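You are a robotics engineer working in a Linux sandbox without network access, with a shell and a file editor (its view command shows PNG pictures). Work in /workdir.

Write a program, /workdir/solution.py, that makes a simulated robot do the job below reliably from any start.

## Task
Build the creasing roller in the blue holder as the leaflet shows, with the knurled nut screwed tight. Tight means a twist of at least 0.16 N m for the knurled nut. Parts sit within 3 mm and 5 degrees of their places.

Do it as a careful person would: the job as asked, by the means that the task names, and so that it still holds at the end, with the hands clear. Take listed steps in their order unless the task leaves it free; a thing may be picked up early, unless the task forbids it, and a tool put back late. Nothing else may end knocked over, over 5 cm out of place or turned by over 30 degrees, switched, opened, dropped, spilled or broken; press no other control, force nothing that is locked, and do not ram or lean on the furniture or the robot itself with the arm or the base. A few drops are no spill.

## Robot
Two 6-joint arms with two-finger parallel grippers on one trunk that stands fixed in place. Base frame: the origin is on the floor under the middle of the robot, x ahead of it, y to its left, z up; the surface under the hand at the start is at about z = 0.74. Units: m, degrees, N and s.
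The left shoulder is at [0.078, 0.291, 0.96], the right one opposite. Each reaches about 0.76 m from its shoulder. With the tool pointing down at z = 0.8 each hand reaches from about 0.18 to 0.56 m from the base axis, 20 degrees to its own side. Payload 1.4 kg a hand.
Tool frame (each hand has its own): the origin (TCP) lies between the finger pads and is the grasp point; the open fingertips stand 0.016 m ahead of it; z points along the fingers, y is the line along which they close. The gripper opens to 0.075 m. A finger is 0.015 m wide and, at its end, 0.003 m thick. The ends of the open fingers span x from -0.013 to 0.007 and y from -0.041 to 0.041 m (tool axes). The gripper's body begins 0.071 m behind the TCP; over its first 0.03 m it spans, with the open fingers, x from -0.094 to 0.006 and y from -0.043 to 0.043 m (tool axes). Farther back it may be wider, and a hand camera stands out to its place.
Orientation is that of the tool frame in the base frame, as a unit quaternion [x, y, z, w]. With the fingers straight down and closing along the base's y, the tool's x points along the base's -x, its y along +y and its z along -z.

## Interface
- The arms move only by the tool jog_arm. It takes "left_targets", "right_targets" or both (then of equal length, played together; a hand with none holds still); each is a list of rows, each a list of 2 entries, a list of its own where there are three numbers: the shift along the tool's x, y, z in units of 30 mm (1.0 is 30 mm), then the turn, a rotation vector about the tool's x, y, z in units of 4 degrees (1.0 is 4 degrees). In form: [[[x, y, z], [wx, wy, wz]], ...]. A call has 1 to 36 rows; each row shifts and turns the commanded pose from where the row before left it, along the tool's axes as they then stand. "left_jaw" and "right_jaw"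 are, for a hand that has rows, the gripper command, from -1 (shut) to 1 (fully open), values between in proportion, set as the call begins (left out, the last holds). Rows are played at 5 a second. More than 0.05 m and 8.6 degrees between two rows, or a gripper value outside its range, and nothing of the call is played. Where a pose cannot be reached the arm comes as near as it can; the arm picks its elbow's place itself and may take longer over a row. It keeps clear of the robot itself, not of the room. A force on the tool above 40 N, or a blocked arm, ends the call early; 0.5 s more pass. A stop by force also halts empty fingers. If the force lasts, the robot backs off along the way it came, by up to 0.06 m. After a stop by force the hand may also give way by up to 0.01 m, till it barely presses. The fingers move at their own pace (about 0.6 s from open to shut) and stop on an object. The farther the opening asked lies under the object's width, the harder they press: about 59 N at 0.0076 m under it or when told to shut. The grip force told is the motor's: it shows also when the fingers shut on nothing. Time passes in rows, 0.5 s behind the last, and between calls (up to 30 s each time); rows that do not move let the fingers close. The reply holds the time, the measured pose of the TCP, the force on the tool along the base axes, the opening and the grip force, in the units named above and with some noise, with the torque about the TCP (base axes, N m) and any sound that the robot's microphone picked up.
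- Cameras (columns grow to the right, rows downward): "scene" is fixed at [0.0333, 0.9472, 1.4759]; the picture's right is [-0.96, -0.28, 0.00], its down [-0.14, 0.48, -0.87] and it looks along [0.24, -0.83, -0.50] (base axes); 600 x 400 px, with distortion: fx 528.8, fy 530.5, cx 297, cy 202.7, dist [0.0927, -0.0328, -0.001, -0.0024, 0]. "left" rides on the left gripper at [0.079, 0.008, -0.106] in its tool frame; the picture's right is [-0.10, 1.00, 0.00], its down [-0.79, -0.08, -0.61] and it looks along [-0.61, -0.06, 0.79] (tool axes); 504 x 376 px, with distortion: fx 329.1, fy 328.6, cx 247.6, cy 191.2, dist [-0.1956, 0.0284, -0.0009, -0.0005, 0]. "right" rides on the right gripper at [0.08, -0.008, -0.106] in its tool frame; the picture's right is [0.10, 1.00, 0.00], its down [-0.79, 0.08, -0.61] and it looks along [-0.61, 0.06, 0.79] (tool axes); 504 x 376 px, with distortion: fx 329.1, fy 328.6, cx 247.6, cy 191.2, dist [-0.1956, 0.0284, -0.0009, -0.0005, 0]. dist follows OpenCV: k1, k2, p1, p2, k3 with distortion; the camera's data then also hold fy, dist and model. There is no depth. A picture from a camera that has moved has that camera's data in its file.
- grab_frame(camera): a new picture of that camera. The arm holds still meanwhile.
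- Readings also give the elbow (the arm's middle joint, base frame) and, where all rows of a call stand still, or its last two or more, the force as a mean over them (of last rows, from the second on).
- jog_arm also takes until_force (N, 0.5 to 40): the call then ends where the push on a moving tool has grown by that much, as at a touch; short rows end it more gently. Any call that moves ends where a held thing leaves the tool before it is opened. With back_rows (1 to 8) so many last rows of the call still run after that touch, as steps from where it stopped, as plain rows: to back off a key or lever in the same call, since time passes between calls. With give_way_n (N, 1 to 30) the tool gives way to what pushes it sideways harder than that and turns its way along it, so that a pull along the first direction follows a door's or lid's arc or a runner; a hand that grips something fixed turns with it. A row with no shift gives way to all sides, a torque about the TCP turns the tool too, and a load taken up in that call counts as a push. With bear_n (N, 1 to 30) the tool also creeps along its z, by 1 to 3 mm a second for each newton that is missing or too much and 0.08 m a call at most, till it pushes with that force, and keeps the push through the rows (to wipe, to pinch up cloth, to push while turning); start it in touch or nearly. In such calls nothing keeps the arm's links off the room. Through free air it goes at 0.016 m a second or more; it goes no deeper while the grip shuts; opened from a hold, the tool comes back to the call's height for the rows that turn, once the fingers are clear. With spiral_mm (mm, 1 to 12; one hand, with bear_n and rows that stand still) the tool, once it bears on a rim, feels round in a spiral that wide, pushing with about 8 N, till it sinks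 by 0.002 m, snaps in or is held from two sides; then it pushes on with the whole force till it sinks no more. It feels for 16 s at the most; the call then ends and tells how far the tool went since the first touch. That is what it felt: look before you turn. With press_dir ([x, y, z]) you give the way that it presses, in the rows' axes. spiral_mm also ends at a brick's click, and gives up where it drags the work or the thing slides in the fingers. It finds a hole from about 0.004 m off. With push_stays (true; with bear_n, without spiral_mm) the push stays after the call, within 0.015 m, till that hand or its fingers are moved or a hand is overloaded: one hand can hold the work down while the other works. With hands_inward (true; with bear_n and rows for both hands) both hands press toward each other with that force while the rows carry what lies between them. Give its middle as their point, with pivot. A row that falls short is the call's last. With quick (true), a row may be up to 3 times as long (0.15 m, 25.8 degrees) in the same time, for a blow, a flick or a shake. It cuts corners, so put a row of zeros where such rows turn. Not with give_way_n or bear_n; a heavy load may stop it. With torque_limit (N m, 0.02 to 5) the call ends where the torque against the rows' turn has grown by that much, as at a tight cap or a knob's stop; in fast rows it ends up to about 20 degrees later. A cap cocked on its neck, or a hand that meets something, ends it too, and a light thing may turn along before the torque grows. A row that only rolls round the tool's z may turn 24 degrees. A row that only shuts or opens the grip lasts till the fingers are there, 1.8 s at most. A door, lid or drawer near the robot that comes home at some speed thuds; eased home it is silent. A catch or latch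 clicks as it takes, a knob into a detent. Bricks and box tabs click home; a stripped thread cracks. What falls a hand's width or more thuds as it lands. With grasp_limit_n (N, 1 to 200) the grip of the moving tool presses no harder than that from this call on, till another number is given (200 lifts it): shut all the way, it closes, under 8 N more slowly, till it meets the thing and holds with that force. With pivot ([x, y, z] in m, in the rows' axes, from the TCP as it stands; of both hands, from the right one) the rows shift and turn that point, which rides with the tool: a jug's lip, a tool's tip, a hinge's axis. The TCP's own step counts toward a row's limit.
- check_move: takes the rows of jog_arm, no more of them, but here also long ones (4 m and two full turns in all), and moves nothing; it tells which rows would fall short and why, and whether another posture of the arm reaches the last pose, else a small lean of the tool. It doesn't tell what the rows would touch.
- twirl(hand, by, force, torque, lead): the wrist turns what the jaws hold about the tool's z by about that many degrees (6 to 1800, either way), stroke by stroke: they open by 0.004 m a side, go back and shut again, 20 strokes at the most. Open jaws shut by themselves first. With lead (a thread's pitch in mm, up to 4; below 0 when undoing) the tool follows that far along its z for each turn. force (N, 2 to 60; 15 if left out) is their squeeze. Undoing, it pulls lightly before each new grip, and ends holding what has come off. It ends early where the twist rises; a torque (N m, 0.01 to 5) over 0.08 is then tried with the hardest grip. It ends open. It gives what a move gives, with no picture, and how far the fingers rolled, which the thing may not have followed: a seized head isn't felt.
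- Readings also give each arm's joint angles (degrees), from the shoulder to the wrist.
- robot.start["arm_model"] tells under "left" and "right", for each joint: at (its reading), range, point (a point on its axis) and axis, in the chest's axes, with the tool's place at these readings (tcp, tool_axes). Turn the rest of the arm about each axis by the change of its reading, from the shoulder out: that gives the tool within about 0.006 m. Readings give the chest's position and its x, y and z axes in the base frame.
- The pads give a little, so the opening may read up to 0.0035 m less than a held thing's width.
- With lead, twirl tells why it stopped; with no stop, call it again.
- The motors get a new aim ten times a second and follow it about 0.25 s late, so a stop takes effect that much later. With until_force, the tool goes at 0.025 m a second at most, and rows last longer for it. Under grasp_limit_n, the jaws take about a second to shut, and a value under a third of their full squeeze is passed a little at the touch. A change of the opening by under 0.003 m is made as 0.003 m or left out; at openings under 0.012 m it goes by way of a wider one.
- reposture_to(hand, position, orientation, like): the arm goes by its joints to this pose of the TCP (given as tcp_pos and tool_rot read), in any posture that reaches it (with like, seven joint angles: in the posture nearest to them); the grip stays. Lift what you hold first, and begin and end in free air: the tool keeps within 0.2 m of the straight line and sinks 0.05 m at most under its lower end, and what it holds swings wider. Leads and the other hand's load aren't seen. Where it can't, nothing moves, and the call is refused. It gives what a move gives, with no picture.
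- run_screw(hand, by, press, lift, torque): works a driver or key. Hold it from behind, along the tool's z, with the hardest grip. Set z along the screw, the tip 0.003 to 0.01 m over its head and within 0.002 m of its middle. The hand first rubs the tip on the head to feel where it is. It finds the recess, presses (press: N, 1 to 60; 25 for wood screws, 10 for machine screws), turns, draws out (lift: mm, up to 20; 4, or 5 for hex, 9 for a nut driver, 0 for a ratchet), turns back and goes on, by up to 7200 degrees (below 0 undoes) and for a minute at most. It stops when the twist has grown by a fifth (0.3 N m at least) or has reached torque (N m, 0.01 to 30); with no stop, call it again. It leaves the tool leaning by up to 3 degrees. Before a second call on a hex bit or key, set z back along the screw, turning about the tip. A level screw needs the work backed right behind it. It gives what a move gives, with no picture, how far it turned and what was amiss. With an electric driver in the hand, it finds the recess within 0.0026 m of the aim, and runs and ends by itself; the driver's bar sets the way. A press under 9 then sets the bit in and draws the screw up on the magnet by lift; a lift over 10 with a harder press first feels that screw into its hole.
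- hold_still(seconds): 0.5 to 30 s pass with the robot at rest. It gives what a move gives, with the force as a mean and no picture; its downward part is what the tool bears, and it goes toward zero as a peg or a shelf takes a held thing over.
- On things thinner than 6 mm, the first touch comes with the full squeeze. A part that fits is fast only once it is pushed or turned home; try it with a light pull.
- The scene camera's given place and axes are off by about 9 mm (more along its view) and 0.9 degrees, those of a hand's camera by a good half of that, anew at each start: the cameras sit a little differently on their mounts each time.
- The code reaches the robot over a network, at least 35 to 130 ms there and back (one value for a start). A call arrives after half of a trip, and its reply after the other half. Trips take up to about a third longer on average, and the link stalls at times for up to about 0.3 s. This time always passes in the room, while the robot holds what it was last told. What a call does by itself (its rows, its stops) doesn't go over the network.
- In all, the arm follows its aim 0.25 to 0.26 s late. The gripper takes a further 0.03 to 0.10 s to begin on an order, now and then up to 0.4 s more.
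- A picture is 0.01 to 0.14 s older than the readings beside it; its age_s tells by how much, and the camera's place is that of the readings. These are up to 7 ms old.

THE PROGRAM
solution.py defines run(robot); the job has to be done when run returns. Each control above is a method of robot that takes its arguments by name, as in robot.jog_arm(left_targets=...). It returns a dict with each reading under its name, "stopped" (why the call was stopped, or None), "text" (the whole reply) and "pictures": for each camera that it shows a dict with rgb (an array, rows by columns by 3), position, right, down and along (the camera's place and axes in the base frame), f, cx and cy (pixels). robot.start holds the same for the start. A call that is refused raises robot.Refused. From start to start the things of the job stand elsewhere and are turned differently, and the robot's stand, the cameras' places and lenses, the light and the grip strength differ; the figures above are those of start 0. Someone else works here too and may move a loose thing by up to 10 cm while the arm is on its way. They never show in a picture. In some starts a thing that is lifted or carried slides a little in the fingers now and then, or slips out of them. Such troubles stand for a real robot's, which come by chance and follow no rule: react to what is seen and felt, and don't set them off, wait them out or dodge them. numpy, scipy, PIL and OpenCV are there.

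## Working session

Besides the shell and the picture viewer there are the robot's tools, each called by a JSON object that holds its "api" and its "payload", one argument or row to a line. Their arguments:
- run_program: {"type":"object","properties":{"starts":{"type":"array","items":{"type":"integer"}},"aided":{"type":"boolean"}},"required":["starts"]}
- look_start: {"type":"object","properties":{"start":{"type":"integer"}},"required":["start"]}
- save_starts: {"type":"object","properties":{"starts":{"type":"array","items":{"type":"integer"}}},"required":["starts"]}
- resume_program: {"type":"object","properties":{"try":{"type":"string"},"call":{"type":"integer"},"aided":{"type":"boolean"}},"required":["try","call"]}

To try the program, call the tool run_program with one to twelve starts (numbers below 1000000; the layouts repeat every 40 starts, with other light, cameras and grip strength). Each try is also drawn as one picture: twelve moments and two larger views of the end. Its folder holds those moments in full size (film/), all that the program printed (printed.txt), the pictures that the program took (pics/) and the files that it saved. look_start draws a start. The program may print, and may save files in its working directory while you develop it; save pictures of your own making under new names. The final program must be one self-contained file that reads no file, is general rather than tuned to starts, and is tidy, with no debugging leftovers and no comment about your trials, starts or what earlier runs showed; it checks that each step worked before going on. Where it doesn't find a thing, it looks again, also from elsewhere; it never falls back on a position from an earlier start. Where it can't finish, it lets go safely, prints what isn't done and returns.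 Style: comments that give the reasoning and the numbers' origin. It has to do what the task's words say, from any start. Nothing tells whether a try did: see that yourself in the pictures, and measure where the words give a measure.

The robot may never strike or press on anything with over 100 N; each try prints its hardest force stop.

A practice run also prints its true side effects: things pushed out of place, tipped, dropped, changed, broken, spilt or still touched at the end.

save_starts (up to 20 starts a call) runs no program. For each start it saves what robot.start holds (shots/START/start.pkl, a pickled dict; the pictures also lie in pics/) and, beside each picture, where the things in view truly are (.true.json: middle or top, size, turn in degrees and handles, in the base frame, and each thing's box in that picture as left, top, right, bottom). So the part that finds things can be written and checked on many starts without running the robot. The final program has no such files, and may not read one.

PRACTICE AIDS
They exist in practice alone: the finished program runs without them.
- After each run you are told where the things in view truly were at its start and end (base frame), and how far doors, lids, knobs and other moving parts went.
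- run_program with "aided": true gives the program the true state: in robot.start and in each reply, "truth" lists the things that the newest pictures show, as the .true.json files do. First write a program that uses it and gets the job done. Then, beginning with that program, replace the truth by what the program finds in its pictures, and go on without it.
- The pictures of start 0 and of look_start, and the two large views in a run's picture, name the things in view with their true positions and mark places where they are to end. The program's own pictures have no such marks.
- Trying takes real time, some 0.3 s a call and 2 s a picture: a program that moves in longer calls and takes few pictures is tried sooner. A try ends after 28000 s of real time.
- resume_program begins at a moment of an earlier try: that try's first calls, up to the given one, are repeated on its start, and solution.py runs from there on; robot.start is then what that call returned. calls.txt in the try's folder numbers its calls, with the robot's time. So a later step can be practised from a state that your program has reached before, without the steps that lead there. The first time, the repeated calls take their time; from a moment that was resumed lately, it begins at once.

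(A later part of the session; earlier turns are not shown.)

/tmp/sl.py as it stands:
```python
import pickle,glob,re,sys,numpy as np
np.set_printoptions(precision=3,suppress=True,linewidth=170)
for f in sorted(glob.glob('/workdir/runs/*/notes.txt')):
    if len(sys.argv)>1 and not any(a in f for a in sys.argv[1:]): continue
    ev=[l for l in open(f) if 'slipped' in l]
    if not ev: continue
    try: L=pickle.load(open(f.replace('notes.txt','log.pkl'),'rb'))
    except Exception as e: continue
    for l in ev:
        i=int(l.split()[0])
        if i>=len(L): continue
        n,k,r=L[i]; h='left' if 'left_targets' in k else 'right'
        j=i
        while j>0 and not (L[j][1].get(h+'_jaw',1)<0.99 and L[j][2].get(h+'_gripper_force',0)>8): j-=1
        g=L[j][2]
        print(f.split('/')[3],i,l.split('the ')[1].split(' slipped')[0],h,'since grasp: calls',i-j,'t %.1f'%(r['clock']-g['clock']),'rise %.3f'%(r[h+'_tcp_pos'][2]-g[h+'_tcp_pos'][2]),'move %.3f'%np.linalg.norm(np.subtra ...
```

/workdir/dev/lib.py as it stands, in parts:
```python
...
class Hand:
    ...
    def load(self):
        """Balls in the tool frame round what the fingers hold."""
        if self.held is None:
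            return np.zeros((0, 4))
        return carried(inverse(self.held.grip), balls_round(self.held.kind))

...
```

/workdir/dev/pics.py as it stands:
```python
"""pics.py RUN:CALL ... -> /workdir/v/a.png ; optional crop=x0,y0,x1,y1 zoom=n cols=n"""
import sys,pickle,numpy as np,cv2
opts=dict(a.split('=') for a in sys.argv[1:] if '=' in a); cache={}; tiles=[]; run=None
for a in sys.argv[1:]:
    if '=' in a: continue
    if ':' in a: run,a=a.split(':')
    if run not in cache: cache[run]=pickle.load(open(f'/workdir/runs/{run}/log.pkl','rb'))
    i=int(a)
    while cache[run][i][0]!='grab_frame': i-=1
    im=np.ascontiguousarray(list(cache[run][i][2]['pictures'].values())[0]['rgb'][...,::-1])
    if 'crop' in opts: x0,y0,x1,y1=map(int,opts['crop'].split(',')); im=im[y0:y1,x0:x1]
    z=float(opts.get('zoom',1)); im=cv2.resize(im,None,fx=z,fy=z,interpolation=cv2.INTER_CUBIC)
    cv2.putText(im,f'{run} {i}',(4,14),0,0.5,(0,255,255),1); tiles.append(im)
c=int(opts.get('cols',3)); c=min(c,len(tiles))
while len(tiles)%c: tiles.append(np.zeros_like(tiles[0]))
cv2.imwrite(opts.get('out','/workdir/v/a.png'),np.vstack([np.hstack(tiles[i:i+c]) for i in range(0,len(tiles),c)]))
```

{"api": "run_program", "payload": {
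  "starts": [256,1041,242,1110,221,219,1097,1018],
  "aided": true
}}

```text
start 256: the program ran to its end; ended at 798 s after 473 calls; force stops 0; side effects: none; picture: runs/044_start256/film.png
truly, at the start (base frame, m): steel spindle middle [0.314, 0.202, 0.824], turned -118.0 degrees; feed wheel middle [0.348, -0.07, 0.749], turned -37.0 degrees; short spacer middle [0.343, -0.231, 0.748], turned -124.0 degrees; creasing wheel middle [0.305, 0.385, 0.747], turned 146.0 degrees; long spacer middle [0.314, 0.016, 0.756], turned -129.0 degrees; creasing wheel middle [0.562, 0.265, 0.747], turned 44.0 degrees; steel collar middle [0.444, -0.007, 0.746], turned 33.0 degrees; knurled nut middle [0.564, -0.035, 0.747], turned 148.0 degrees; spindle block middle [0.314, 0.202, 0.755], turned -118.0 degrees
truly, at the end (base frame, m): steel spindle middle [0.387, 0.1, 0.828], turned -93.0 degrees; feed wheel middle [0.387, 0.1, 0.789], turned -21.0 degrees; creasing wheel middle [0.387, 0.1, 0.867], turned 73.0 degrees; long spacer middle [0.387, 0.1, 0.844], turned -116.0 degrees; creasing wheel middle [0.387, 0.1, 0.821], turned 12.0 degrees; steel collar middle [0.387, 0.1, 0.88], turned 18.0 degrees; knurled nut middle [0.387, 0.1, 0.894], turned 168.0 degrees; gusset envelope right flap middle [0.349, 0.481, 0.741], turned to -0.0 degrees (shut 90.0, open 0.0); gusset envelope right gusset middle [0.349, 0.51, 0.741], turned to -0.0 degrees (shut 90.0, open 0.0); spindle block middle [0.312, 0.203, 0.755], turned -118.0 degrees; gusset envelope middle [0.349, 0.6, 0.741], turned -90.0 degrees; gusset envelope top gusset middle [0.419, 0.6, 0.741], turned to 0.0 degrees (shut 90.0, open 0.0); gusset envelope top flap middle [0.454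, 0.6, 0.741], turned to 0.0 degrees (shut 90.0, open 0.0); gusset envelope tab middle [0.492, 0.6, 0.741], turned to 0.0 degrees (shut 90.0, open 0.0)
truly, parts that move: gusset envelope right flap turns from 90 (shut) to 0 (open) degrees: -0 at the start, -0 to -0 on the way, -0 at the end; gusset envelope right gusset turns from 90 (shut) to 0 (open) degrees: -0 at the start, -0 to -0 on the way, -0 at the end; gusset envelope top gusset turns from 90 (shut) to 0 (open) degrees: 0 at the start, 0 to 0 on the way, 0 at the end; gusset envelope top flap turns from 90 (shut) to 0 (open) degrees: 0 at the start, 0 to 0 on the way, 0 at the end; gusset envelope tab turns from 90 (shut) to 0 (open) degrees: 0 at the start, 0 to 0 on the way, 0 at the end; gusset envelope left gusset turns from 90 (shut) to 0 (open) degrees: -0 at the start, -0 to -0 on the way, -0 at the end; gusset envelope left flap turns from 90 (shut) to 0 (open) degrees: -0 at the start, -0 to -0 on the way, -0 at the end; gusset envelope bottom flap turns from 90 (shut) to 0 (open) degrees: 0 at the start, 0 to 0 on the way, 0 at the end
The creasing roller is built and its nut is tight.

start 1041: the program ran to its end; ended at 216 s after 134 calls; force stops 0; side effects: cr spindle on the floor; picture: runs/044_start1041/film.png
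truly, at the start (base frame, m): steel spindle middle [0.402, 0.169, 0.824], turned -86.0 degrees; feed wheel middle [0.506, 0.25, 0.749], turned 68.0 degrees; short spacer middle [0.546, -0.07, 0.748], turned -156.0 degrees; creasing wheel middle [0.416, -0.106, 0.747], turned -75.0 degrees; long spacer middle [0.536, 0.094, 0.756], turned 58.0 degrees; creasing wheel middle [0.645, -0.024, 0.747], turned -140.0 degrees; steel collar middle [0.456, 0.082, 0.746], turned -6.0 degrees; knurled nut middle [0.401, 0.09, 0.747], turned -148.0 degrees; spindle block middle [0.402, 0.169, 0.755], turned -86.0 degrees; gusset envelope right flap middle [0.449, 0.381, 0.741], turned to -0.0 degrees (shut 90.0, open 0.0); gusset envelope right gusset middle [0.449, 0.41, 0.741], turned to -0.0 degrees (shut 90.0, open 0.0); gusset envelope bottom flap middle [0.333, 0.5, 0.741], turned to 0.0 degrees (shut 90.0, open 0.0); gusset envelope bottom gusset middle [0.381, 0.5, 0.741], turned to 0.0 degrees (shut 90.0, open 0.0); gusset envelope middle [0.449, 0.5, 0.741], turned -90.0 degrees; gusset envelope top gusset middle [0.519, 0.5, 0.741], turned to 0.0 degrees (shut 90.0, open 0.0); gusset envelope top flap middle [0.554, 0.5, 0.741], turned to 0.0 degrees (shut 90.0, open 0.0)
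truly, at the end (base frame, m): steel spindle middle [0.087, 0.268, 0.015], turned -107.0 degrees; feed wheel middle [0.506, 0.25, 0.749], turned 68.0 degrees; short spacer middle [0.546, -0.07, 0.748], turned -156.0 degrees; creasing wheel middle [0.416, -0.106, 0.747], turned -75.0 degrees; long spacer middle [0.536, 0.094, 0.756], turned 58.0 degrees; creasing wheel middle [0.645, -0.024, 0.747], turned -140.0 degrees; steel collar middle [0.456, 0.082, 0.746], turned -6.0 degrees; knurled nut middle [0.401, 0.09, 0.747], turned -148.0 degrees; gusset envelope bottom flap middle [0.333, 0.5, 0.741], turned to 0.0 degrees (shut 90.0, open 0.0); gusset envelope bottom gusset middle [0.381, 0.5, 0.741], turned to 0.0 degrees (shut 90.0, open 0.0); gusset envelope right flap middle [0.449, 0.381, 0.741], turned to -0.0 degrees (shut 90.0, open 0.0); gusset envelope right gusset middle [0.449, 0.41, 0.741], turned to -0.0 degrees (shut 90.0, open 0.0); gusset envelope middle [0.449, 0.5, 0.741], turned -90.0 degrees; spindle block middle [0.394, 0.171, 0.755], turned -85.0 degrees; gusset envelope left gusset middle [0.449, 0.59, 0.741], turned to -0.0 degrees (shut 90.0, open 0.0); gusset envelope top gusset middle [0.519, 0.5, 0.741], turned to 0.0 degrees (shut 90.0, open 0.0)
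truly, parts that move: gusset envelope right flap turns from 90 (shut) to 0 (open) degrees: -0 at the start, -0 to -0 on the way, -0 at the end; gusset envelope right gusset turns from 90 (shut) to 0 (open) degrees: -0 at the start, -0 to -0 on the way, -0 at the end; gusset envelope bottom flap turns from 90 (shut) to 0 (open) degrees: 0 at the start, 0 to 0 on the way, 0 at the end; gusset envelope bottom gusset turns from 90 (shut) to 0 (open) degrees: 0 at the start, 0 to 0 on the way, 0 at the end; gusset envelope top gusset turns from 90 (shut) to 0 (open) degrees: 0 at the start, 0 to 0 on the way, 0 at the end; gusset envelope top flap turns from 90 (shut) to 0 (open) degrees: 0 at the start, 0 to 0 on the way, 0 at the end; gusset envelope left gusset turns from 90 (shut) to 0 (open) degrees: -0 at the start, -0 to -0 on the way, -0 at the end; gusset envelope left flap turns from 90 (shut) to 0 (open) degrees: -0 at the start, -0 to -0 on the way, -0 at the end
Could not put the spindle into the holder: the spindle could not be gripped.
Not done: put the spindle into the holder; put the feed wheel on; put the short spacer on; put the creasing wheel on; put the long spacer on; put the creasing wheel on; put the steel collar on; put the knurled nut on; screw the nut tight; take the hands away.

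start 242: the program ran to its end; ended at 799 s after 473 calls; force stops 0; side effects: none; picture: runs/044_start242/film.png
truly, at the start (base frame, m): steel spindle middle [0.478, 0.198, 0.824], turned -96.0 degrees; feed wheel middle [0.583, 0.308, 0.749], turned 139.0 degrees; short spacer middle [0.52, 0.014, 0.748], turned 72.0 degrees; creasing wheel middle [0.587, 0.036, 0.747], turned 38.0 degrees; long spacer middle [0.364, 0.291, 0.756], turned -38.0 degrees; creasing wheel middle [0.392, 0.112, 0.747], turned -31.0 degrees; steel collar middle [0.514, -0.092, 0.746], turned 49.0 degrees; knurled nut middle [0.582, 0.169, 0.747], turned -149.0 degrees; spindle block middle [0.478, 0.198, 0.755], turned -96.0 degrees; gusset envelope right flap middle [0.449, 0.481, 0.741], turned to -0.0 degrees (shut 90.0, open 0.0); gusset envelope right gusset middle [0.449, 0.51, 0.741], turned to -0.0 degrees (shut 90.0, open 0.0)
truly, at the end (base frame, m): steel spindle middle [0.487, 0.1, 0.828], turned -93.0 degrees; feed wheel middle [0.487, 0.1, 0.789], turned 109.0 degrees; short spacer middle [0.487, 0.1, 0.806], turned 75.0 degrees; creasing wheel middle [0.487, 0.1, 0.821], turned 6.0 degrees; long spacer middle [0.487, 0.1, 0.844], turned -65.0 degrees; creasing wheel middle [0.487, 0.1, 0.867], turned -47.0 degrees; steel collar middle [0.487, 0.1, 0.88], turned 59.0 degrees; knurled nut middle [0.487, 0.1, 0.894], turned -164.0 degrees; gusset envelope right flap middle [0.449, 0.481, 0.741], turned to -0.0 degrees (shut 90.0, open 0.0); gusset envelope right gusset middle [0.449, 0.51, 0.741], turned to -0.0 degrees (shut 90.0, open 0.0); spindle block middle [0.475, 0.199, 0.755], turned -96.0 degrees; gusset envelope middle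 [0.449, 0.6, 0.741], turned -90.0 degrees; gusset envelope top gusset middle [0.519, 0.6, 0.741], turned to 0.0 degrees (shut 90.0, open 0.0)
truly, parts that move: gusset envelope right flap turns from 90 (shut) to 0 (open) degrees: -0 at the start, -0 to -0 on the way, -0 at the end; gusset envelope right gusset turns from 90 (shut) to 0 (open) degrees: -0 at the start, -0 to -0 on the way, -0 at the end; gusset envelope top flap turns from 90 (shut) to 0 (open) degrees: 0 at the start, 0 to 0 on the way, 0 at the end; gusset envelope top gusset turns from 90 (shut) to 0 (open) degrees: 0 at the start, 0 to 0 on the way, 0 at the end; gusset envelope bottom flap turns from 90 (shut) to 0 (open) degrees: 0 at the start, 0 to 0 on the way, 0 at the end; gusset envelope bottom gusset turns from 90 (shut) to 0 (open) degrees: 0 at the start, 0 to 0 on the way, 0 at the end; gusset envelope left gusset turns from 90 (shut) to 0 (open) degrees: -0 at the start, -0 to -0 on the way, -0 at the end; gusset envelope tab turns from 90 (shut) to 0 (open) degrees: 0 at the start, 0 to 0 on the way, 0 at the end
The creasing roller is built and its nut is tight.

start 1110: the program ran to its end; ended at 742 s after 441 calls; force stops 0; side effects: none; picture: runs/044_start1110/film.png
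truly, at the start (base frame, m): steel spindle middle [0.364, 0.273, 0.824], turned -79.0 degrees; feed wheel middle [0.258, 0.125, 0.749], turned 86.0 degrees; short spacer middle [0.509, 0.05, 0.748], turned 177.0 degrees; creasing wheel middle [0.281, -0.037, 0.747], turned -36.0 degrees; long spacer middle [0.286, 0.193, 0.756], turned 1.0 degrees; creasing wheel middle [0.466, -0.013, 0.747], turned -106.0 degrees; steel collar middle [0.533, 0.127, 0.746], turned 159.0 degrees; knurled nut middle [0.397, -0.133, 0.747], turned 164.0 degrees; spindle block middle [0.364, 0.273, 0.755], turned -79.0 degrees; gusset envelope right flap middle [0.399, 0.481, 0.741], turned to -0.0 degrees (shut 90.0, open 0.0); gusset envelope right gusset middle [0.399, 0.51, 0.741], turned to -0.0 degrees (shut 90.0, open 0.0); gusset envelope bottom gusset middle [0.331, 0.6, 0.741], turned to 0.0 degrees (shut 90.0, open 0.0); gusset envelope middle [0.399, 0.6, 0.741], turned -90.0 degrees; gusset envelope bottom flap middle [0.283, 0.6, 0.741], turned to 0.0 degrees (shut 90.0, open 0.0); gusset envelope top gusset middle [0.469, 0.6, 0.741], turned to 0.0 degrees (shut 90.0, open 0.0); gusset envelope top flap middle [0.504, 0.6, 0.741], turned to 0.0 degrees (shut 90.0, open 0.0)
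truly, at the end (base frame, m): steel spindle middle [0.437, 0.1, 0.828], turned -93.0 degrees; feed wheel middle [0.437, 0.1, 0.789], turned 127.0 degrees; short spacer middle [0.437, 0.1, 0.806], turned 145.0 degrees; creasing wheel middle [0.437, 0.1, 0.867], turned -12.0 degrees; long spacer middle [0.436, 0.1, 0.844], turned 10.0 degrees; creasing wheel middle [0.437, 0.1, 0.821], turned -100.0 degrees; steel collar middle [0.437, 0.1, 0.88], turned 162.0 degrees; knurled nut middle [0.437, 0.1, 0.894], turned -171.0 degrees; spindle block middle [0.362, 0.273, 0.755], turned -79.0 degrees; gusset envelope right flap middle [0.399, 0.481, 0.741], turned to -0.0 degrees (shut 90.0, open 0.0); gusset envelope right gusset middle [0.399, 0.51, 0.741], turned to -0.0 degrees (shut 90.0, open 0.0); gusset envelope bottom flap middle [0.283, 0.6, 0.741], turned to 0.0 degrees (shut 90.0, open 0.0); gusset envelope bottom gusset middle [0.331, 0.6, 0.741], turned to 0.0 degrees (shut 90.0, open 0.0); gusset envelope middle [0.399, 0.6, 0.741], turned -90.0 degrees; gusset envelope top gusset middle [0.469, 0.6, 0.741], turned to 0.0 degrees (shut 90.0, open 0.0); gusset envelope top flap middle [0.504, 0.6, 0.741], turned to 0.0 degrees (shut 90.0, open 0.0)
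truly, parts that move: gusset envelope right flap turns from 90 (shut) to 0 (open) degrees: -0 at the start, -0 to -0 on the way, -0 at the end; gusset envelope right gusset turns from 90 (shut) to 0 (open) degrees: -0 at the start, -0 to -0 on the way, -0 at the end; gusset envelope bottom gusset turns from 90 (shut) to 0 (open) degrees: 0 at the start, 0 to 0 on the way, 0 at the end; gusset envelope bottom flap turns from 90 (shut) to 0 (open) degrees: 0 at the start, 0 to 0 on the way, 0 at the end; gusset envelope top gusset turns from 90 (shut) to 0 (open) degrees: 0 at the start, 0 to 0 on the way, 0 at the end; gusset envelope top flap turns from 90 (shut) to 0 (open) degrees: 0 at the start, 0 to 0 on the way, 0 at the end
The creasing roller is built and its nut is tight.

start 221: the program ran to its end; ended at 779 s after 462 calls; force stops 0; side effects: none; picture: runs/044_start221/film.png
truly, at the start (base frame, m): steel spindle middle [0.486, 0.103, 0.824], turned -66.0 degrees; feed wheel middle [0.234, -0.01, 0.749], turned -151.0 degrees; short spacer middle [0.52, -0.106, 0.748], turned -52.0 degrees; creasing wheel middle [0.393, 0.089, 0.747], turned 2.0 degrees; long spacer middle [0.259, 0.092, 0.756], turned -32.0 degrees; creasing wheel middle [0.317, -0.101, 0.747], turned -115.0 degrees; steel collar middle [0.528, -0.046, 0.746], turned 151.0 degrees; knurled nut middle [0.483, -0.329, 0.747], turned -124.0 degrees; spindle block middle [0.486, 0.103, 0.755], turned -66.0 degrees; gusset envelope right flap middle [0.349, 0.331, 0.741], turned to -0.0 degrees (shut 90.0, open 0.0); gusset envelope right gusset middle [0.349, 0.36, 0.741], turned to -0.0 degrees (shut 90.0, open 0.0); leaflet middle [0.696, -0.036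, 0.873], turned -99.0 degrees; gusset envelope bottom flap middle [0.233, 0.45, 0.741], turned to 0.0 degrees (shut 90.0, open 0.0); gusset envelope bottom gusset middle [0.281, 0.45, 0.741], turned to 0.0 degrees (shut 90.0, open 0.0); gusset envelope middle [0.349, 0.45, 0.741], turned -90.0 degrees
truly, at the end (base frame, m): steel spindle middle [0.387, -0.05, 0.828], turned -93.0 degrees; feed wheel middle [0.387, -0.05, 0.789], turned 154.0 degrees; short spacer middle [0.387, -0.05, 0.806], turned -56.0 degrees; creasing wheel middle [0.387, -0.05, 0.821], turned 1.0 degrees; long spacer middle [0.387, -0.049, 0.844], turned -62.0 degrees; creasing wheel middle [0.387, -0.05, 0.867], turned -63.0 degrees; steel collar middle [0.387, -0.05, 0.88], turned 140.0 degrees; knurled nut middle [0.387, -0.05, 0.894], turned -99.0 degrees; spindle block middle [0.484, 0.104, 0.755], turned -66.0 degrees
truly, parts that move: gusset envelope right flap turns from 90 (shut) to 0 (open) degrees: -0 at the start, -0 to -0 on the way, -0 at the end; gusset envelope right gusset turns from 90 (shut) to 0 (open) degrees: -0 at the start, -0 to -0 on the way, -0 at the end; gusset envelope bottom flap turns from 90 (shut) to 0 (open) degrees: 0 at the start, 0 to 0 on the way, 0 at the end; gusset envelope bottom gusset turns from 90 (shut) to 0 (open) degrees: 0 at the start, 0 to 0 on the way, 0 at the end; gusset envelope top gusset turns from 90 (shut) to 0 (open) degrees: 0 at the start, 0 to 0 on the way, 0 at the end; gusset envelope top flap turns from 90 (shut) to 0 (open) degrees: 0 at the start, 0 to 0 on the way, 0 at the end; gusset envelope tab turns from 90 (shut) to 0 (open) degrees: 0 at the start, 0 to 0 on the way, 0 at the end; gusset envelope left gusset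 turns from 90 (shut) to 0 (open) degrees: -0 at the start, -0 to -0 on the way, -0 at the end
The creasing roller is built and its nut is tight.

start 219: the program ran to its end; ended at 791 s after 469 calls; force stops 0; side effects: none; picture: runs/044_start219/film.png
truly, at the start (base frame, m): steel spindle middle [0.482, 0.289, 0.824], turned -116.0 degrees; feed wheel middle [0.354, 0.036, 0.749], turned 64.0 degrees; short spacer middle [0.507, 0.187, 0.748], turned -24.0 degrees; creasing wheel middle [0.282, -0.066, 0.747], turned 178.0 degrees; long spacer middle [0.621, 0.243, 0.756], turned -152.0 degrees; creasing wheel middle [0.328, 0.117, 0.747], turned 42.0 degrees; steel collar middle [0.468, -0.15, 0.746], turned -154.0 degrees; knurled nut middle [0.583, 0.038, 0.747], turned 121.0 degrees; spindle block middle [0.482, 0.289, 0.755], turned -116.0 degrees; gusset envelope right flap middle [0.399, 0.481, 0.741], turned to -0.0 degrees (shut 90.0, open 0.0); gusset envelope right gusset middle [0.399, 0.51, 0.741], turned to -0.0 degrees (shut 90.0, open 0.0); gusset envelope bottom gusset middle [0.331, 0.6, 0.741], turned to 0.0 degrees (shut 90.0, open 0.0); gusset envelope bottom flap middle [0.283, 0.6, 0.741], turned to 0.0 degrees (shut 90.0, open 0.0); gusset envelope middle [0.399, 0.6, 0.741], turned -90.0 degrees
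truly, at the end (base frame, m): steel spindle middle [0.437, 0.1, 0.828], turned 177.0 degrees; feed wheel middle [0.437, 0.1, 0.789], turned 74.0 degrees; short spacer middle [0.437, 0.1, 0.806], turned -40.0 degrees; creasing wheel middle [0.437, 0.1, 0.867], turned -153.0 degrees; long spacer middle [0.437, 0.1, 0.844], turned -176.0 degrees; creasing wheel middle [0.437, 0.1, 0.821], turned 45.0 degrees; steel collar middle [0.437, 0.1, 0.88], turned -130.0 degrees; knurled nut middle [0.437, 0.1, 0.894], turned 87.0 degrees; gusset envelope right flap middle [0.399, 0.481, 0.741], turned to -0.0 degrees (shut 90.0, open 0.0); gusset envelope right gusset middle [0.399, 0.51, 0.741], turned to -0.0 degrees (shut 90.0, open 0.0); spindle block middle [0.478, 0.289, 0.755], turned -116.0 degrees; gusset envelope middle [0.399, 0.6, 0.741], turned -90.0 degrees; gusset envelope top gusset middle [0.469, 0.6, 0.741], turned to 0.0 degrees (shut 90.0, open 0.0); gusset envelope top flap middle [0.505, 0.6, 0.741], turned to 0.0 degrees (shut 90.0, open 0.0); gusset envelope left gusset middle [0.399, 0.69, 0.741], turned to -0.0 degrees (shut 90.0, open 0.0); gusset envelope tab middle [0.542, 0.6, 0.741], turned to 0.0 degrees (shut 90.0, open 0.0)
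truly, parts that move: gusset envelope right flap turns from 90 (shut) to 0 (open) degrees: -0 at the start, -0 to -0 on the way, -0 at the end; gusset envelope right gusset turns from 90 (shut) to 0 (open) degrees: -0 at the start, -0 to -0 on the way, -0 at the end; gusset envelope bottom gusset turns from 90 (shut) to 0 (open) degrees: 0 at the start, 0 to 0 on the way, 0 at the end; gusset envelope bottom flap turns from 90 (shut) to 0 (open) degrees: 0 at the start, 0 to 0 on the way, 0 at the end; gusset envelope top gusset turns from 90 (shut) to 0 (open) degrees: 0 at the start, 0 to 0 on the way, 0 at the end; gusset envelope top flap turns from 90 (shut) to 0 (open) degrees: 0 at the start, 0 to 0 on the way, 0 at the end; gusset envelope tab turns from 90 (shut) to 0 (open) degrees: 0 at the start, 0 to 0 on the way, 0 at the end; gusset envelope left gusset turns from 90 (shut) to 0 (open) degrees: -0 at the start, -0 to -0 on the way, -0 at the end
The creasing roller is built and its nut is tight.

start 1097: the program ran to its end; ended at 798 s after 479 calls; force stops 0; side effects: none; picture: runs/044_start1097/film.png
truly, at the start (base frame, m): steel spindle middle [0.574, 0.199, 0.824], turned -89.0 degrees; feed wheel middle [0.45, 0.353, 0.749], turned -92.0 degrees; short spacer middle [0.456, -0.213, 0.748], turned -24.0 degrees; creasing wheel middle [0.507, -0.13, 0.747], turned 86.0 degrees; long spacer middle [0.329, 0.201, 0.756], turned 148.0 degrees; creasing wheel middle [0.564, 0.049, 0.747], turned -42.0 degrees; steel collar middle [0.529, -0.031, 0.746], turned -172.0 degrees; knurled nut middle [0.426, 0.099, 0.747], turned 38.0 degrees; spindle block middle [0.574, 0.199, 0.755], turned -89.0 degrees; gusset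 envelope right flap middle [0.449, 0.431, 0.741], turned to -0.0 degrees (shut 90.0, open 0.0); gusset envelope right gusset middle [0.449, 0.46, 0.741], turned to -0.0 degrees (shut 90.0, open 0.0)
truly, at the end (base frame, m): steel spindle middle [0.487, 0.05, 0.828], turned -93.0 degrees; feed wheel middle [0.487, 0.05, 0.789], turned -137.0 degrees; short spacer middle [0.487, 0.05, 0.806], turned 0.0 degrees; creasing wheel middle [0.487, 0.051, 0.867], turned 101.0 degrees; long spacer middle [0.487, 0.05, 0.844], turned 133.0 degrees; creasing wheel middle [0.487, 0.05, 0.821], turned -49.0 degrees; steel collar middle [0.487, 0.051, 0.88], turned -152.0 degrees; knurled nut middle [0.487, 0.05, 0.894], turned 47.0 degrees; gusset envelope right flap middle [0.449, 0.431, 0.741], turned to -0.0 degrees (shut 90.0, open 0.0); gusset envelope right gusset middle [0.449, 0.46, 0.741], turned to -0.0 degrees (shut 90.0, open 0.0); gusset envelope middle [0.449, 0.55, 0.741], turned -90.0 degrees; gusset envelope top gusset middle [0.519, 0.55, 0.741], turned to 0.0 degrees (shut 90.0, open 0.0); gusset envelope top flap middle [0.554, 0.55, 0.741], turned to 0.0 degrees (shut 90.0, open 0.0); spindle block middle [0.567, 0.199, 0.755], turned -89.0 degrees
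truly, parts that move: gusset envelope right flap turns from 90 (shut) to 0 (open) degrees: -0 at the start, -0 to -0 on the way, -0 at the end; gusset envelope right gusset turns from 90 (shut) to 0 (open) degrees: -0 at the start, -0 to -0 on the way, -0 at the end; gusset envelope bottom flap turns from 90 (shut) to 0 (open) degrees: 0 at the start, 0 to 0 on the way, 0 at the end; gusset envelope bottom gusset turns from 90 (shut) to 0 (open) degrees: 0 at the start, 0 to 0 on the way, 0 at the end; gusset envelope top gusset turns from 90 (shut) to 0 (open) degrees: 0 at the start, 0 to 0 on the way, 0 at the end; gusset envelope top flap turns from 90 (shut) to 0 (open) degrees: 0 at the start, 0 to 0 on the way, 0 at the end; gusset envelope tab turns from 90 (shut) to 0 (open) degrees: 0 at the start, 0 to 0 on the way, 0 at the end; gusset envelope left gusset turns from 90 (shut) to 0 (open) degrees: -0 at the start, -0 to -0 on the way, -0 at the end
The creasing roller is built and its nut is tight.

start 1018: the program ran to its end; ended at 397 s after 195 calls; force stops 0; side effects: none; picture: runs/044_start1018/film.png
truly, at the start (base frame, m): steel spindle middle [0.457, 0.147, 0.824], turned -88.0 degrees; feed wheel middle [0.331, 0.166, 0.749], turned 117.0 degrees; short spacer middle [0.559, -0.152, 0.748], turned -92.0 degrees; creasing wheel middle [0.517, -0.009, 0.747], turned 38.0 degrees; long spacer middle [0.365, 0.243, 0.756], turned -115.0 degrees; creasing wheel middle [0.489, 0.067, 0.747], turned -85.0 degrees; steel collar middle [0.204, -0.006, 0.746], turned 21.0 degrees; knurled nut middle [0.305, 0.049, 0.747], turned 63.0 degrees; spindle block middle [0.457, 0.147, 0.755], turned -88.0 degrees; gusset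 envelope right flap middle [0.349, 0.381, 0.741], turned to -0.0 degrees (shut 90.0, open 0.0); gusset envelope right gusset middle [0.349, 0.41, 0.741], turned to -0.0 degrees (shut 90.0, open 0.0); gusset envelope bottom gusset middle [0.281, 0.5, 0.741], turned to 0.0 degrees (shut 90.0, open 0.0); gusset envelope middle [0.349, 0.5, 0.741], turned -90.0 degrees; gusset envelope bottom flap middle [0.233, 0.5, 0.741], turned to 0.0 degrees (shut 90.0, open 0.0); gusset envelope top gusset middle [0.419, 0.5, 0.741], turned to 0.0 degrees (shut 90.0, open 0.0); gusset envelope top flap middle [0.455, 0.5, 0.741], turned to 0.0 degrees (shut 90.0, open 0.0)
truly, at the end (base frame, m): steel spindle middle [0.274, -0.014, 0.816], turned -131.0 degrees; feed wheel middle [0.331, 0.166, 0.749], turned 117.0 degrees; short spacer middle [0.559, -0.152, 0.748], turned -92.0 degrees; creasing wheel middle [0.517, -0.009, 0.747], turned 38.0 degrees; creasing wheel middle [0.489, 0.067, 0.747], turned -85.0 degrees; steel collar middle [0.204, -0.006, 0.746], turned 21.0 degrees; spindle block middle [0.451, 0.142, 0.755], turned -88.0 degrees
truly, parts that move: gusset envelope right flap turns from 90 (shut) to 0 (open) degrees: -0 at the start, -0 to -0 on the way, -0 at the end; gusset envelope right gusset turns from 90 (shut) to 0 (open) degrees: -0 at the start, -0 to -0 on the way, -0 at the end; gusset envelope bottom gusset turns from 90 (shut) to 0 (open) degrees: 0 at the start, 0 to 0 on the way, 0 at the end; gusset envelope bottom flap turns from 90 (shut) to 0 (open) degrees: 0 at the start, 0 to 0 on the way, 0 at the end; gusset envelope top gusset turns from 90 (shut) to 0 (open) degrees: 0 at the start, 0 to 0 on the way, 0 at the end; gusset envelope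 top flap turns from 90 (shut) to 0 (open) degrees: 0 at the start, 0 to 0 on the way, 0 at the end; gusset envelope tab turns from 90 (shut) to 0 (open) degrees: 0 at the start, 0 to 0 on the way, 0 at the end; gusset envelope left gusset turns from 90 (shut) to 0 (open) degrees: -0 at the start, -0 to -0 on the way, -0 at the end
Could not put the spindle into the holder: the spindle's foot would not go into the socket.
Not done: put the spindle into the holder; put the feed wheel on; put the short spacer on; put the creasing wheel on; put the long spacer on; put the creasing wheel on; put the steel collar on; put the knurled nut on; screw the nut tight; take the hands away.
```

```bash
cd /workdir; cat runs/044_start1041/notes.txt | cut -c1-220; echo; cat runs/044_start1018/notes.txt | cut -c1-220; python /tmp/sl.py 044_
```

```text
30 checkpoint 0 None
30 spindle left 1.69 25
39   grasp 0.0111 0.012 52.0
40   held [ 0.33 -0.14 -0.48 -0.   -0.01] 0.925 at [402.18 169.89 747.37] [([0.402, 0.169, 0.824], 0, -86.0)]
42   held [-0.36 -3.68 -2.07  4.48 -0.  ] 0.275 at [394.99 172.61 784.53] [([0.393, 0.172, 0.846], 1, -84.0)]
48 spindle left 1.69 25
57   grasp 0.0 0.012 40.6
59 spindle left 1.69 25
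68   grasp 0.0 0.012 40.5
70 spindle left 1.69 25
79   grasp 0.0 0.012 37.2
81 spindle left 1.69 25
91   grasp 0.0 0.012 41.2
93 spindle left 1.69 25
102   grasp 0.0 0.012 40.1
104 spindle left 1.69 25
118   grasp 0.0 0.012 39.7
120 spindle left 1.69 25
129   grasp 0.0 0.012 40.1

30 checkpoint 0 None
30 spindle left 1.04 15
39   grasp 0.0109 0.012 59.5
40   held [ 0.51 -0.22 -0.18 -0.   -0.01] 0.825 at [454.3  148.36 747.09] [([0.457, 0.147, 0.824], 0, -88.0)]
42   held [ -0.34   0.46 -14.17   0.76  -0.03] 0.825 at [446.8  151.4  766.64] [([0.452, 0.149, 0.841], 0, -87.0)]
44   stray spindle block
44   held [-0.43 -0.5  -8.05  3.15 -0.01] 0.85 at [380.32   2.89 798.02] [([0.385, 0.0, 0.873], 1, -105.0)]
49   held [ 0.07  0.01 -0.   -0.   -0.01] 0.825 at [386.05  -1.27 776.8 ] [([0.387, -0.001, 0.852], 2, -104.0)]
55   aimed [-0.39  0.25 23.7 ]
61   felt 7.415643681817685
63   held [-0.23  0.27 -0.22  0.72  0.01] 0.85 at [382.73   2.07 774.77] [([0.386, 0.002, 0.85], 1, -105.0)]
67   held [-0.02 -0.02  0.   -0.    0.02] 0.85 at [385.38   1.87 776.53] [([0.387, 0.001, 0.852], 2, -104.0)]
73   aimed [-0.1 -1.1 26.1]
80   felt 7.743497496203067
82   held [-0.4   0.01 -1.39 -0.38  0.02] 0.85 at [383.47   0.94 773.47] [([0.385, 0.001, 0.85], 1, -104.0)]
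86   held [-0.06 -0.04  0.   -0.    0.04] 0.825 at [384.08   1.76 774.98] [([0.386, 0.001, 0.852], 1, -105.0)]
87   aimed [-0.24  0.1  23.47]
93   felt 6.075039415100569
95   held [-0.3   0.19  0.61  0.74  0.02] 0.85 at [386.08  -1.71 774.96] [([0.389, -0.003, 0.851], 0, -104.0)]
99   held [-0.01 -0.05  0.   -0.    0.02] 0.825 at [382.39   0.45 776.12] [([0.385, 0.0, 0.852], 0, -104.0)]
103   aimed [-0.07 -0.05 25.46]
110   felt 6.537568437872898
112   held [-0.54 -0.11 -0.93  0.02  0.03] 0.8 at [380.04   2.93 773.71] [([0.383, 0.003, 0.851], 0, -104.0)]
115   held [-0.04 -0.01  0.   -0.    0.02] 0.85 at [383.71   2.27 777.18] [([0.387, 0.001, 0.854], 1, -105.0)]
118   aimed [ 0.2  -0.16 25.6 ]
125   felt 5.423845389052495
127   held [-0.18  0.15  0.1   0.8   0.01] 0.85 at [388.65  -2.96 777.42] [([0.392, -0.004, 0.855], 0, -105.0)]
129   held [ 0.02 -0.04  0.   -0.    0.02] 0.85 at [383.01   3.26 775.78] [([0.387, 0.002, 0.853], 1, -105.0)]
134   aimed [-0.35  0.04 24.65]
141   felt 5.775210872106751
143   held [-0.08 -0.04  1.02  0.65  0.01] 0.95 at [381.79   1.66 778.63] [([0.385, 0.001, 0.855], 1, -105.0)]
146   held [-0.   -0.01  0.   -0.    0.01] 0.95 at [384.48   3.38 775.81] [([0.388, 0.002, 0.852], 1, -104.0)]
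151   aimed [ 0.07 -0.3  26.82]
158   felt 6.679232208106178
160   held [-0.29 -0.03 -1.07 -0.11  0.01] 0.9 at [381.9    2.36 773.11] [([0.384, 0.002, 0.85], 0, -105.0)]
164   held [-0.    0.    0.   -0.    0.01] 0.925 at [383.96   1.75 776.45] [([0.387, 0.001, 0.854], 0, -105.0)]
170   aimed [ 0.29 -0.65 26.22]
177   felt 5.640727932794021
```

View /workdir/runs/044_start1041/film.png

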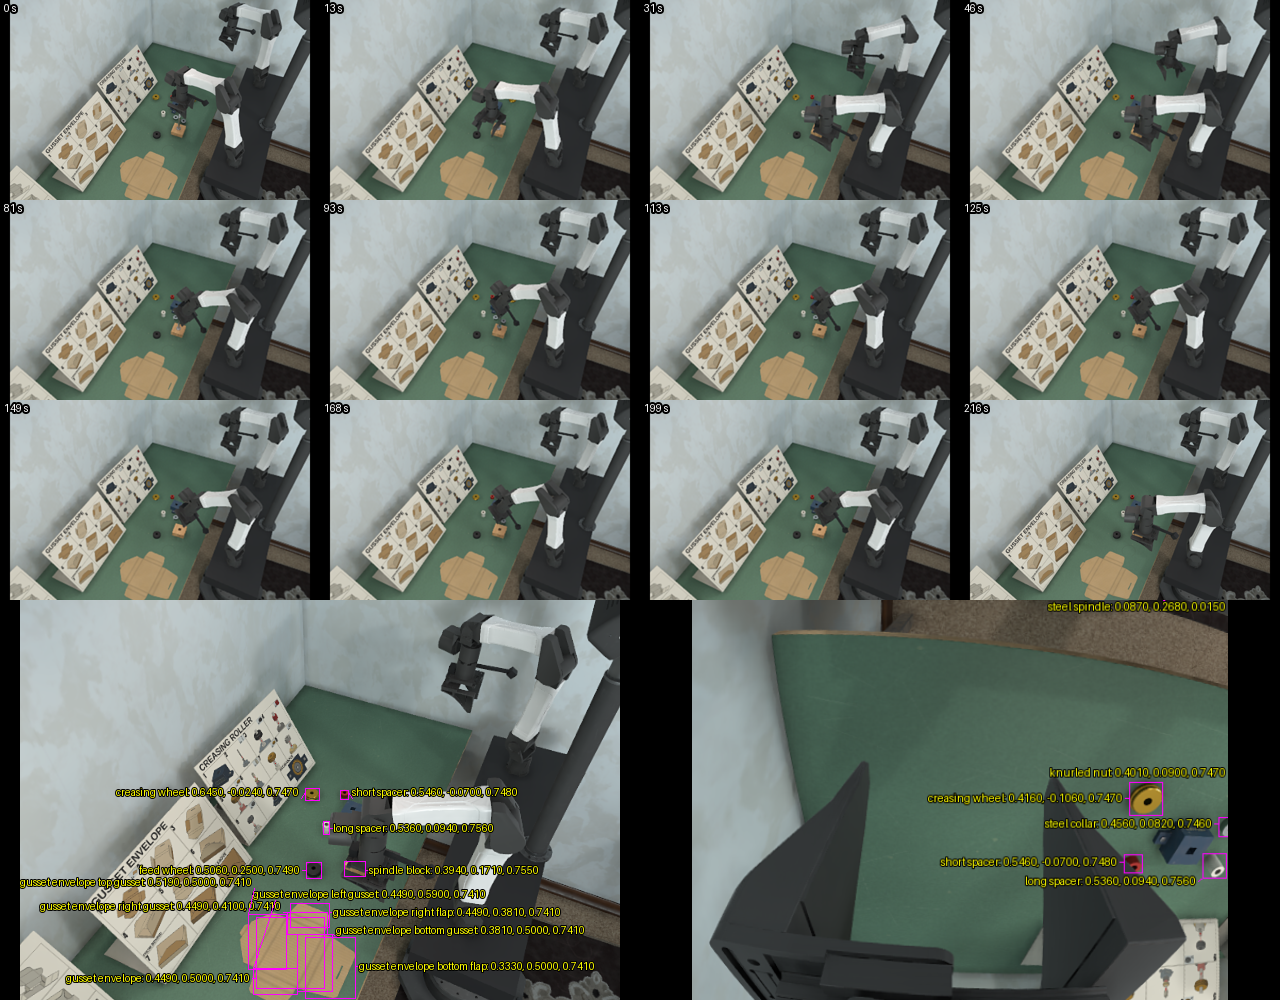

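```bash
cd /workdir; head -8 runs/041_start1041/notes.txt | cut -c1-200; head -8 runs/041_start1018/notes.txt | cut -c1-200; python - <<'P'
import pickle,numpy as np
np.set_printoptions(precision=2,suppress=True,linewidth=170)
for run,a,b in (('041_start1041',38,45),('044_start1041',38,49),('041_start1018',38,44),('044_start1018',38,62)):
    L=pickle.load(open(f'/workdir/runs/{run}/log.pkl','rb')); print(run)
    for i in range(a,b):
        n,k,r=L[i]
        print(i,n,{a:(len(b) if isinstance(b,list) else b) for a,b in k.items()},r.get('clock'),r.get('left_tcp_pos'),r.get('left_opening'),r.get('left_gripper_force'),r.get('left_wrist_force'),r.get('stopped'),[(t['centre'],t['tilt']) for t in r.get('truth',[]) if t['name']=='steel spindle'])
P
python dev/pics.py 044_start1041:40 044_start1041:42 044_start1041:50 044_start1018:40 044_start1018:42 044_start1018:44 cols=3
```

```text
30 checkpoint 0 None
30 spindle left 1.69 25
39   grasp 0.0111
40   held [ 0.01 -0.1   0.27 -0.    0.01] 0.875 at [402.71 170.16 747.88] [([0.402, 0.168, 0.824], 0, -86.0)]
42   held [ 0.09 -0.09  0.   -0.    0.04] 0.725 at [394.63 173.58 785.06] [([0.397, 0.171, 0.861], 2, -86.0)]
44   held [-0.13  0.13 -0.   -0.   -0.02] 0.875 at [488.23   4.89 806.51] [([0.488, 0.003, 0.883], 1, -90.0)]
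50   held [ 0.07 -0.12 -0.    0.   -0.01] 0.875 at [487.24   1.48 775.14] [([0.487, 0.0, 0.852], 0, -89.0)]
54   aimed [ 0.13 -0.38 24.97]
30 checkpoint 0 None
30 spindle left 1.04 15
42   grasp 0.0109
43   held [-0.64 -0.44 -0.25 -0.   -0.01] 0.85 at [452.47 148.46 746.94] [([0.456, 0.148, 0.824], 0, -88.0)]
45   held [ 0.12  0.09  0.   -0.    0.04] 0.775 at [448.19 150.27 785.76] [([0.453, 0.149, 0.863], 1, -88.0)]
47   held [-0.12 -0.01  0.   -0.    0.02] 0.85 at [385.61  -0.93 806.57] [([0.387, 0.0, 0.884], 1, -90.0)]
52   held [ 0.1   0.    0.   -0.    0.03] 0.8 at [384.45  -0.26 776.48] [([0.387, 0.0, 0.854], 0, -90.0)]
52   aimed [ 0.21 -0.16 24.48]
041_start1041
38 jog_arm {'left_targets': 4} 93.8 [0.3979, 0.1672, 0.8526] 0.05 0.0 [-0.2, 0.7, 0.5] None [([0.402, 0.169, 0.824], 0)]
39 jog_arm {'left_targets': 1, 'left_jaw': -1.0} 94.8 [0.3978, 0.1675, 0.8519] 0.0111 52.5 [-0.2, 1.0, 0.5] None [([0.402, 0.168, 0.824], 0)]
40 grab_frame {'camera': 'left'} None None None None None None [([0.402, 0.168, 0.824], 0)]
41 jog_arm {'left_targets': 13} 98.4 [0.3935, 0.1702, 0.8895] 0.0111 51.8 [0.0, -1.1, -3.1] None [([0.397, 0.171, 0.861], 2)]
42 grab_frame {'camera': 'left'} None None None None None None [([0.397, 0.171, 0.861], 2)]
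43 jog_arm {'left_targets': 11} 101.7 [0.4824, -0.0002, 0.9134] 0.0111 52.0 [-1.8, 1.2, -1.2] None [([0.488, 0.003, 0.883], 1)]
44 grab_frame {'camera': 'left'} None None None None None None [([0.488, 0.003, 0.883], 1)]
044_start1041
38 jog_arm {'left_targets': 4} 87.0 [0.398, 0.1673, 0.8523] 0.05 0.0 [-0.2, 0.5, 0.5] None [([0.402, 0.169, 0.824], 0)]
39 jog_arm {'left_targets': 1, 'left_jaw': -1.0} 88.0 [0.398, 0.1678, 0.8518] 0.0111 52.0 [-0.3, -0.2, 0.0] None [([0.402, 0.169, 0.824], 0)]
40 grab_frame {'camera': 'left'} None None None None None None [([0.402, 0.169, 0.824], 0)]
41 jog_arm {'left_targets': 13} 91.6 [0.394, 0.1704, 0.8892] 0.0111 51.8 [-0.5, -1.0, -3.1] None [([0.393, 0.172, 0.846], 1)]
42 grab_frame {'camera': 'left'} None None None None None None [([0.393, 0.172, 0.846], 1)]
43 jog_arm {'left_targets': 4} 93.3 [0.3979, 0.1683, 0.8895] 0.011 51.8 [0.0, -0.5, -1.1] None [([0.398, 0.17, 0.846], 0)]
44 jog_arm {'left_targets': 4} 94.7 [0.3978, 0.1682, 0.8891] 0.011 52.4 [0.0, -0.9, 3.8] None [([0.398, 0.17, 0.846], 0)]
45 jog_arm {'left_targets': 4} 96.1 [0.3988, 0.1674, 0.8889] 0.011 52.2 [-0.8, 0.3, 4.3] None [([0.399, 0.17, 0.846], 0)]
46 jog_arm {'left_targets': 3} 97.2 [0.3988, 0.1674, 0.8893] 0.011 52.0 [-0.9, 0.1, -1.8] None [([0.399, 0.17, 0.846], 0)]
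47 jog_arm {'left_targets': 1, 'left_jaw': 0.3333333333333335} 98.2 [0.4012, 0.1665, 0.8911] 0.05 0.0 [-1.1, -0.2, 0.5] None [([0.233, 0.18, 0.742], 107)]
48 jog_arm {'left_targets': 6} 100.0 [0.3588, 0.1905, 0.9188] 0.05 0.0 [0.6, -0.7, 0.1] None [([0.087, 0.268, 0.015], 94)]
041_start1018
38 jog_arm {'left_targets': 3} 93.5 [0.4578, 0.1457, 0.8496] 0.0499 0.0 [0.0, -0.8, -0.1] None [([0.457, 0.147, 0.824], 0)]
39 jog_arm {'left_targets': 2} 94.5 [0.4567, 0.1467, 0.8486] 0.0499 0.1 [2.1, -1.8, -1.1] None [([0.457, 0.147, 0.824], 0)]
40 jog_arm {'left_targets': 2} 95.4 [0.4563, 0.1466, 0.8486] 0.0499 0.0 [-1.9, 0.4, 0.7] None [([0.457, 0.147, 0.824], 0)]
41 jog_arm {'left_targets': 2} 96.4 [0.4567, 0.1465, 0.8512] 0.0499 0.0 [1.5, -0.2, -0.5] None [([0.457, 0.147, 0.824], 0)]
42 jog_arm {'left_targets': 1, 'left_jaw': -1.0} 97.5 [0.4559, 0.1473, 0.8513] 0.0109 58.5 [-1.7, 0.1, 0.5] None [([0.456, 0.148, 0.824], 0)]
43 grab_frame {'camera': 'left'} None None None None None None [([0.456, 0.148, 0.824], 0)]
044_start1018
38 jog_arm {'left_targets': 4} 88.0 [0.4568, 0.1458, 0.851] 0.0499 0.1 [0.5, 0.3, -0.1] None [([0.457, 0.147, 0.824], 0)]
39 jog_arm {'left_targets': 1, 'left_jaw': -1.0} 89.1 [0.4566, 0.1465, 0.8506] 0.0109 59.5 [0.3, 0.6, 0.6] None [([0.457, 0.147, 0.824], 0)]
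40 grab_frame {'camera': 'left'} None None None None None None [([0.457, 0.147, 0.824], 0)]
41 jog_arm {'left_targets': 13} 92.7 [0.4534, 0.1478, 0.8848] 0.0109 59.1 [0.4, -0.2, -3.6] None [([0.452, 0.149, 0.841], 0)]
42 grab_frame {'camera': 'left'} None None None None None None [([0.452, 0.149, 0.841], 0)]
43 jog_arm {'left_targets': 9} 95.5 [0.3861, -0.0008, 0.9256] 0.0109 59.0 [0.3, -0.4, -2.2] None [([0.385, 0.0, 0.873], 1)]
44 grab_frame {'camera': 'left'} None None None None None None [([0.385, 0.0, 0.873], 1)]
45 jog_arm {'left_targets': 5} 97.5 [0.385, 0.0017, 0.911] 0.0109 59.1 [0.6, -0.8, -1.5] None [([0.385, 0.002, 0.858], 1)]
46 jog_arm {'left_targets': 4} 98.8 [0.3866, 0.0009, 0.9085] 0.0109 58.9 [-2.4, 2.2, -2.2] None [([0.386, 0.0, 0.856], 2)]
47 jog_arm {'left_targets': 4} 100.2 [0.3869, -0.0004, 0.9076] 0.0109 59.1 [-0.5, -0.2, -1.0] None [([0.388, -0.001, 0.855], 2)]
48 jog_arm {'left_targets': 3} 101.4 [0.3869, -0.0002, 0.9045] 0.0109 58.6 [-0.9, 0.6, -1.0] None [([0.387, -0.001, 0.852], 2)]
49 grab_frame {'camera': 'left'} None None None None None None [([0.387, -0.001, 0.852], 2)]
50 jog_arm {'left_targets': 2} 102.7 [0.3855, 0.0003, 0.9031] 0.0109 59.4 [-0.8, 1.3, -2.1] None [([0.386, 0.001, 0.851], 1)]
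51 jog_arm {'left_targets': 2} 103.7 [0.3854, 0.0001, 0.9033] 0.0109 58.3 [-0.3, 1.2, -1.5] None [([0.386, 0.001, 0.851], 1)]
52 jog_arm {'left_targets': 2} 104.6 [0.3863, -0.0001, 0.9027] 0.0109 58.9 [0.8, -0.6, -1.0] None [([0.387, 0.0, 0.85], 2)]
53 jog_arm {'left_targets': 2} 105.6 [0.3863, 0.0001, 0.9029] 0.0109 59.0 [0.8, -0.2, -1.4] None [([0.387, 0.0, 0.85], 2)]
54 jog_arm {'left_targets': 2} 106.6 [0.3857, 0.0004, 0.9035] 0.0109 58.6 [0.2, 0.1, -2.2] None [([0.387, 0.001, 0.851], 2)]
55 jog_arm {'left_targets': 2} 107.5 [0.3858, 0.0005, 0.9036] 0.0109 58.8 [-0.9, -0.2, -1.1] None [([0.386, 0.0, 0.851], 2)]
56 jog_arm {'left_targets': 3} 108.7 [0.3862, -0.0005, 0.9034] 0.0109 59.3 [1.5, -1.2, -1.2] None [([0.387, -0.001, 0.851], 2)]
57 jog_arm {'left_targets': 3} 109.9 [0.3857, -0.0012, 0.9028] 0.0109 59.1 [1.2, -1.9, -0.7] None [([0.386, -0.001, 0.85], 2)]
58 jog_arm {'left_targets': 3} 111.0 [0.3855, -0.0002, 0.9025] 0.0109 59.2 [-0.5, 0.3, -0.8] None [([0.386, 0.0, 0.85], 2)]
59 jog_arm {'left_targets': 3} 112.2 [0.3861, -0.0009, 0.9026] 0.0109 58.3 [2.7, -1.4, 1.1] None [([0.387, -0.001, 0.85], 2)]
60 jog_arm {'left_targets': 3} 113.4 [0.3852, 0.0001, 0.9039] 0.0109 59.5 [-0.1, 0.7, -2.1] None [([0.385, 0.0, 0.851], 2)]
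61 jog_arm {'left_targets': 3, 'bear_n': 6, 'spiral_mm': 3.0, 'press_dir': 3} 130.7 [0.3869, -0.0016, 0.9013] 0.0109 59.2 [-2.9, 3.3, 7.3] None [([0.388, -0.002, 0.85], 3)]
```

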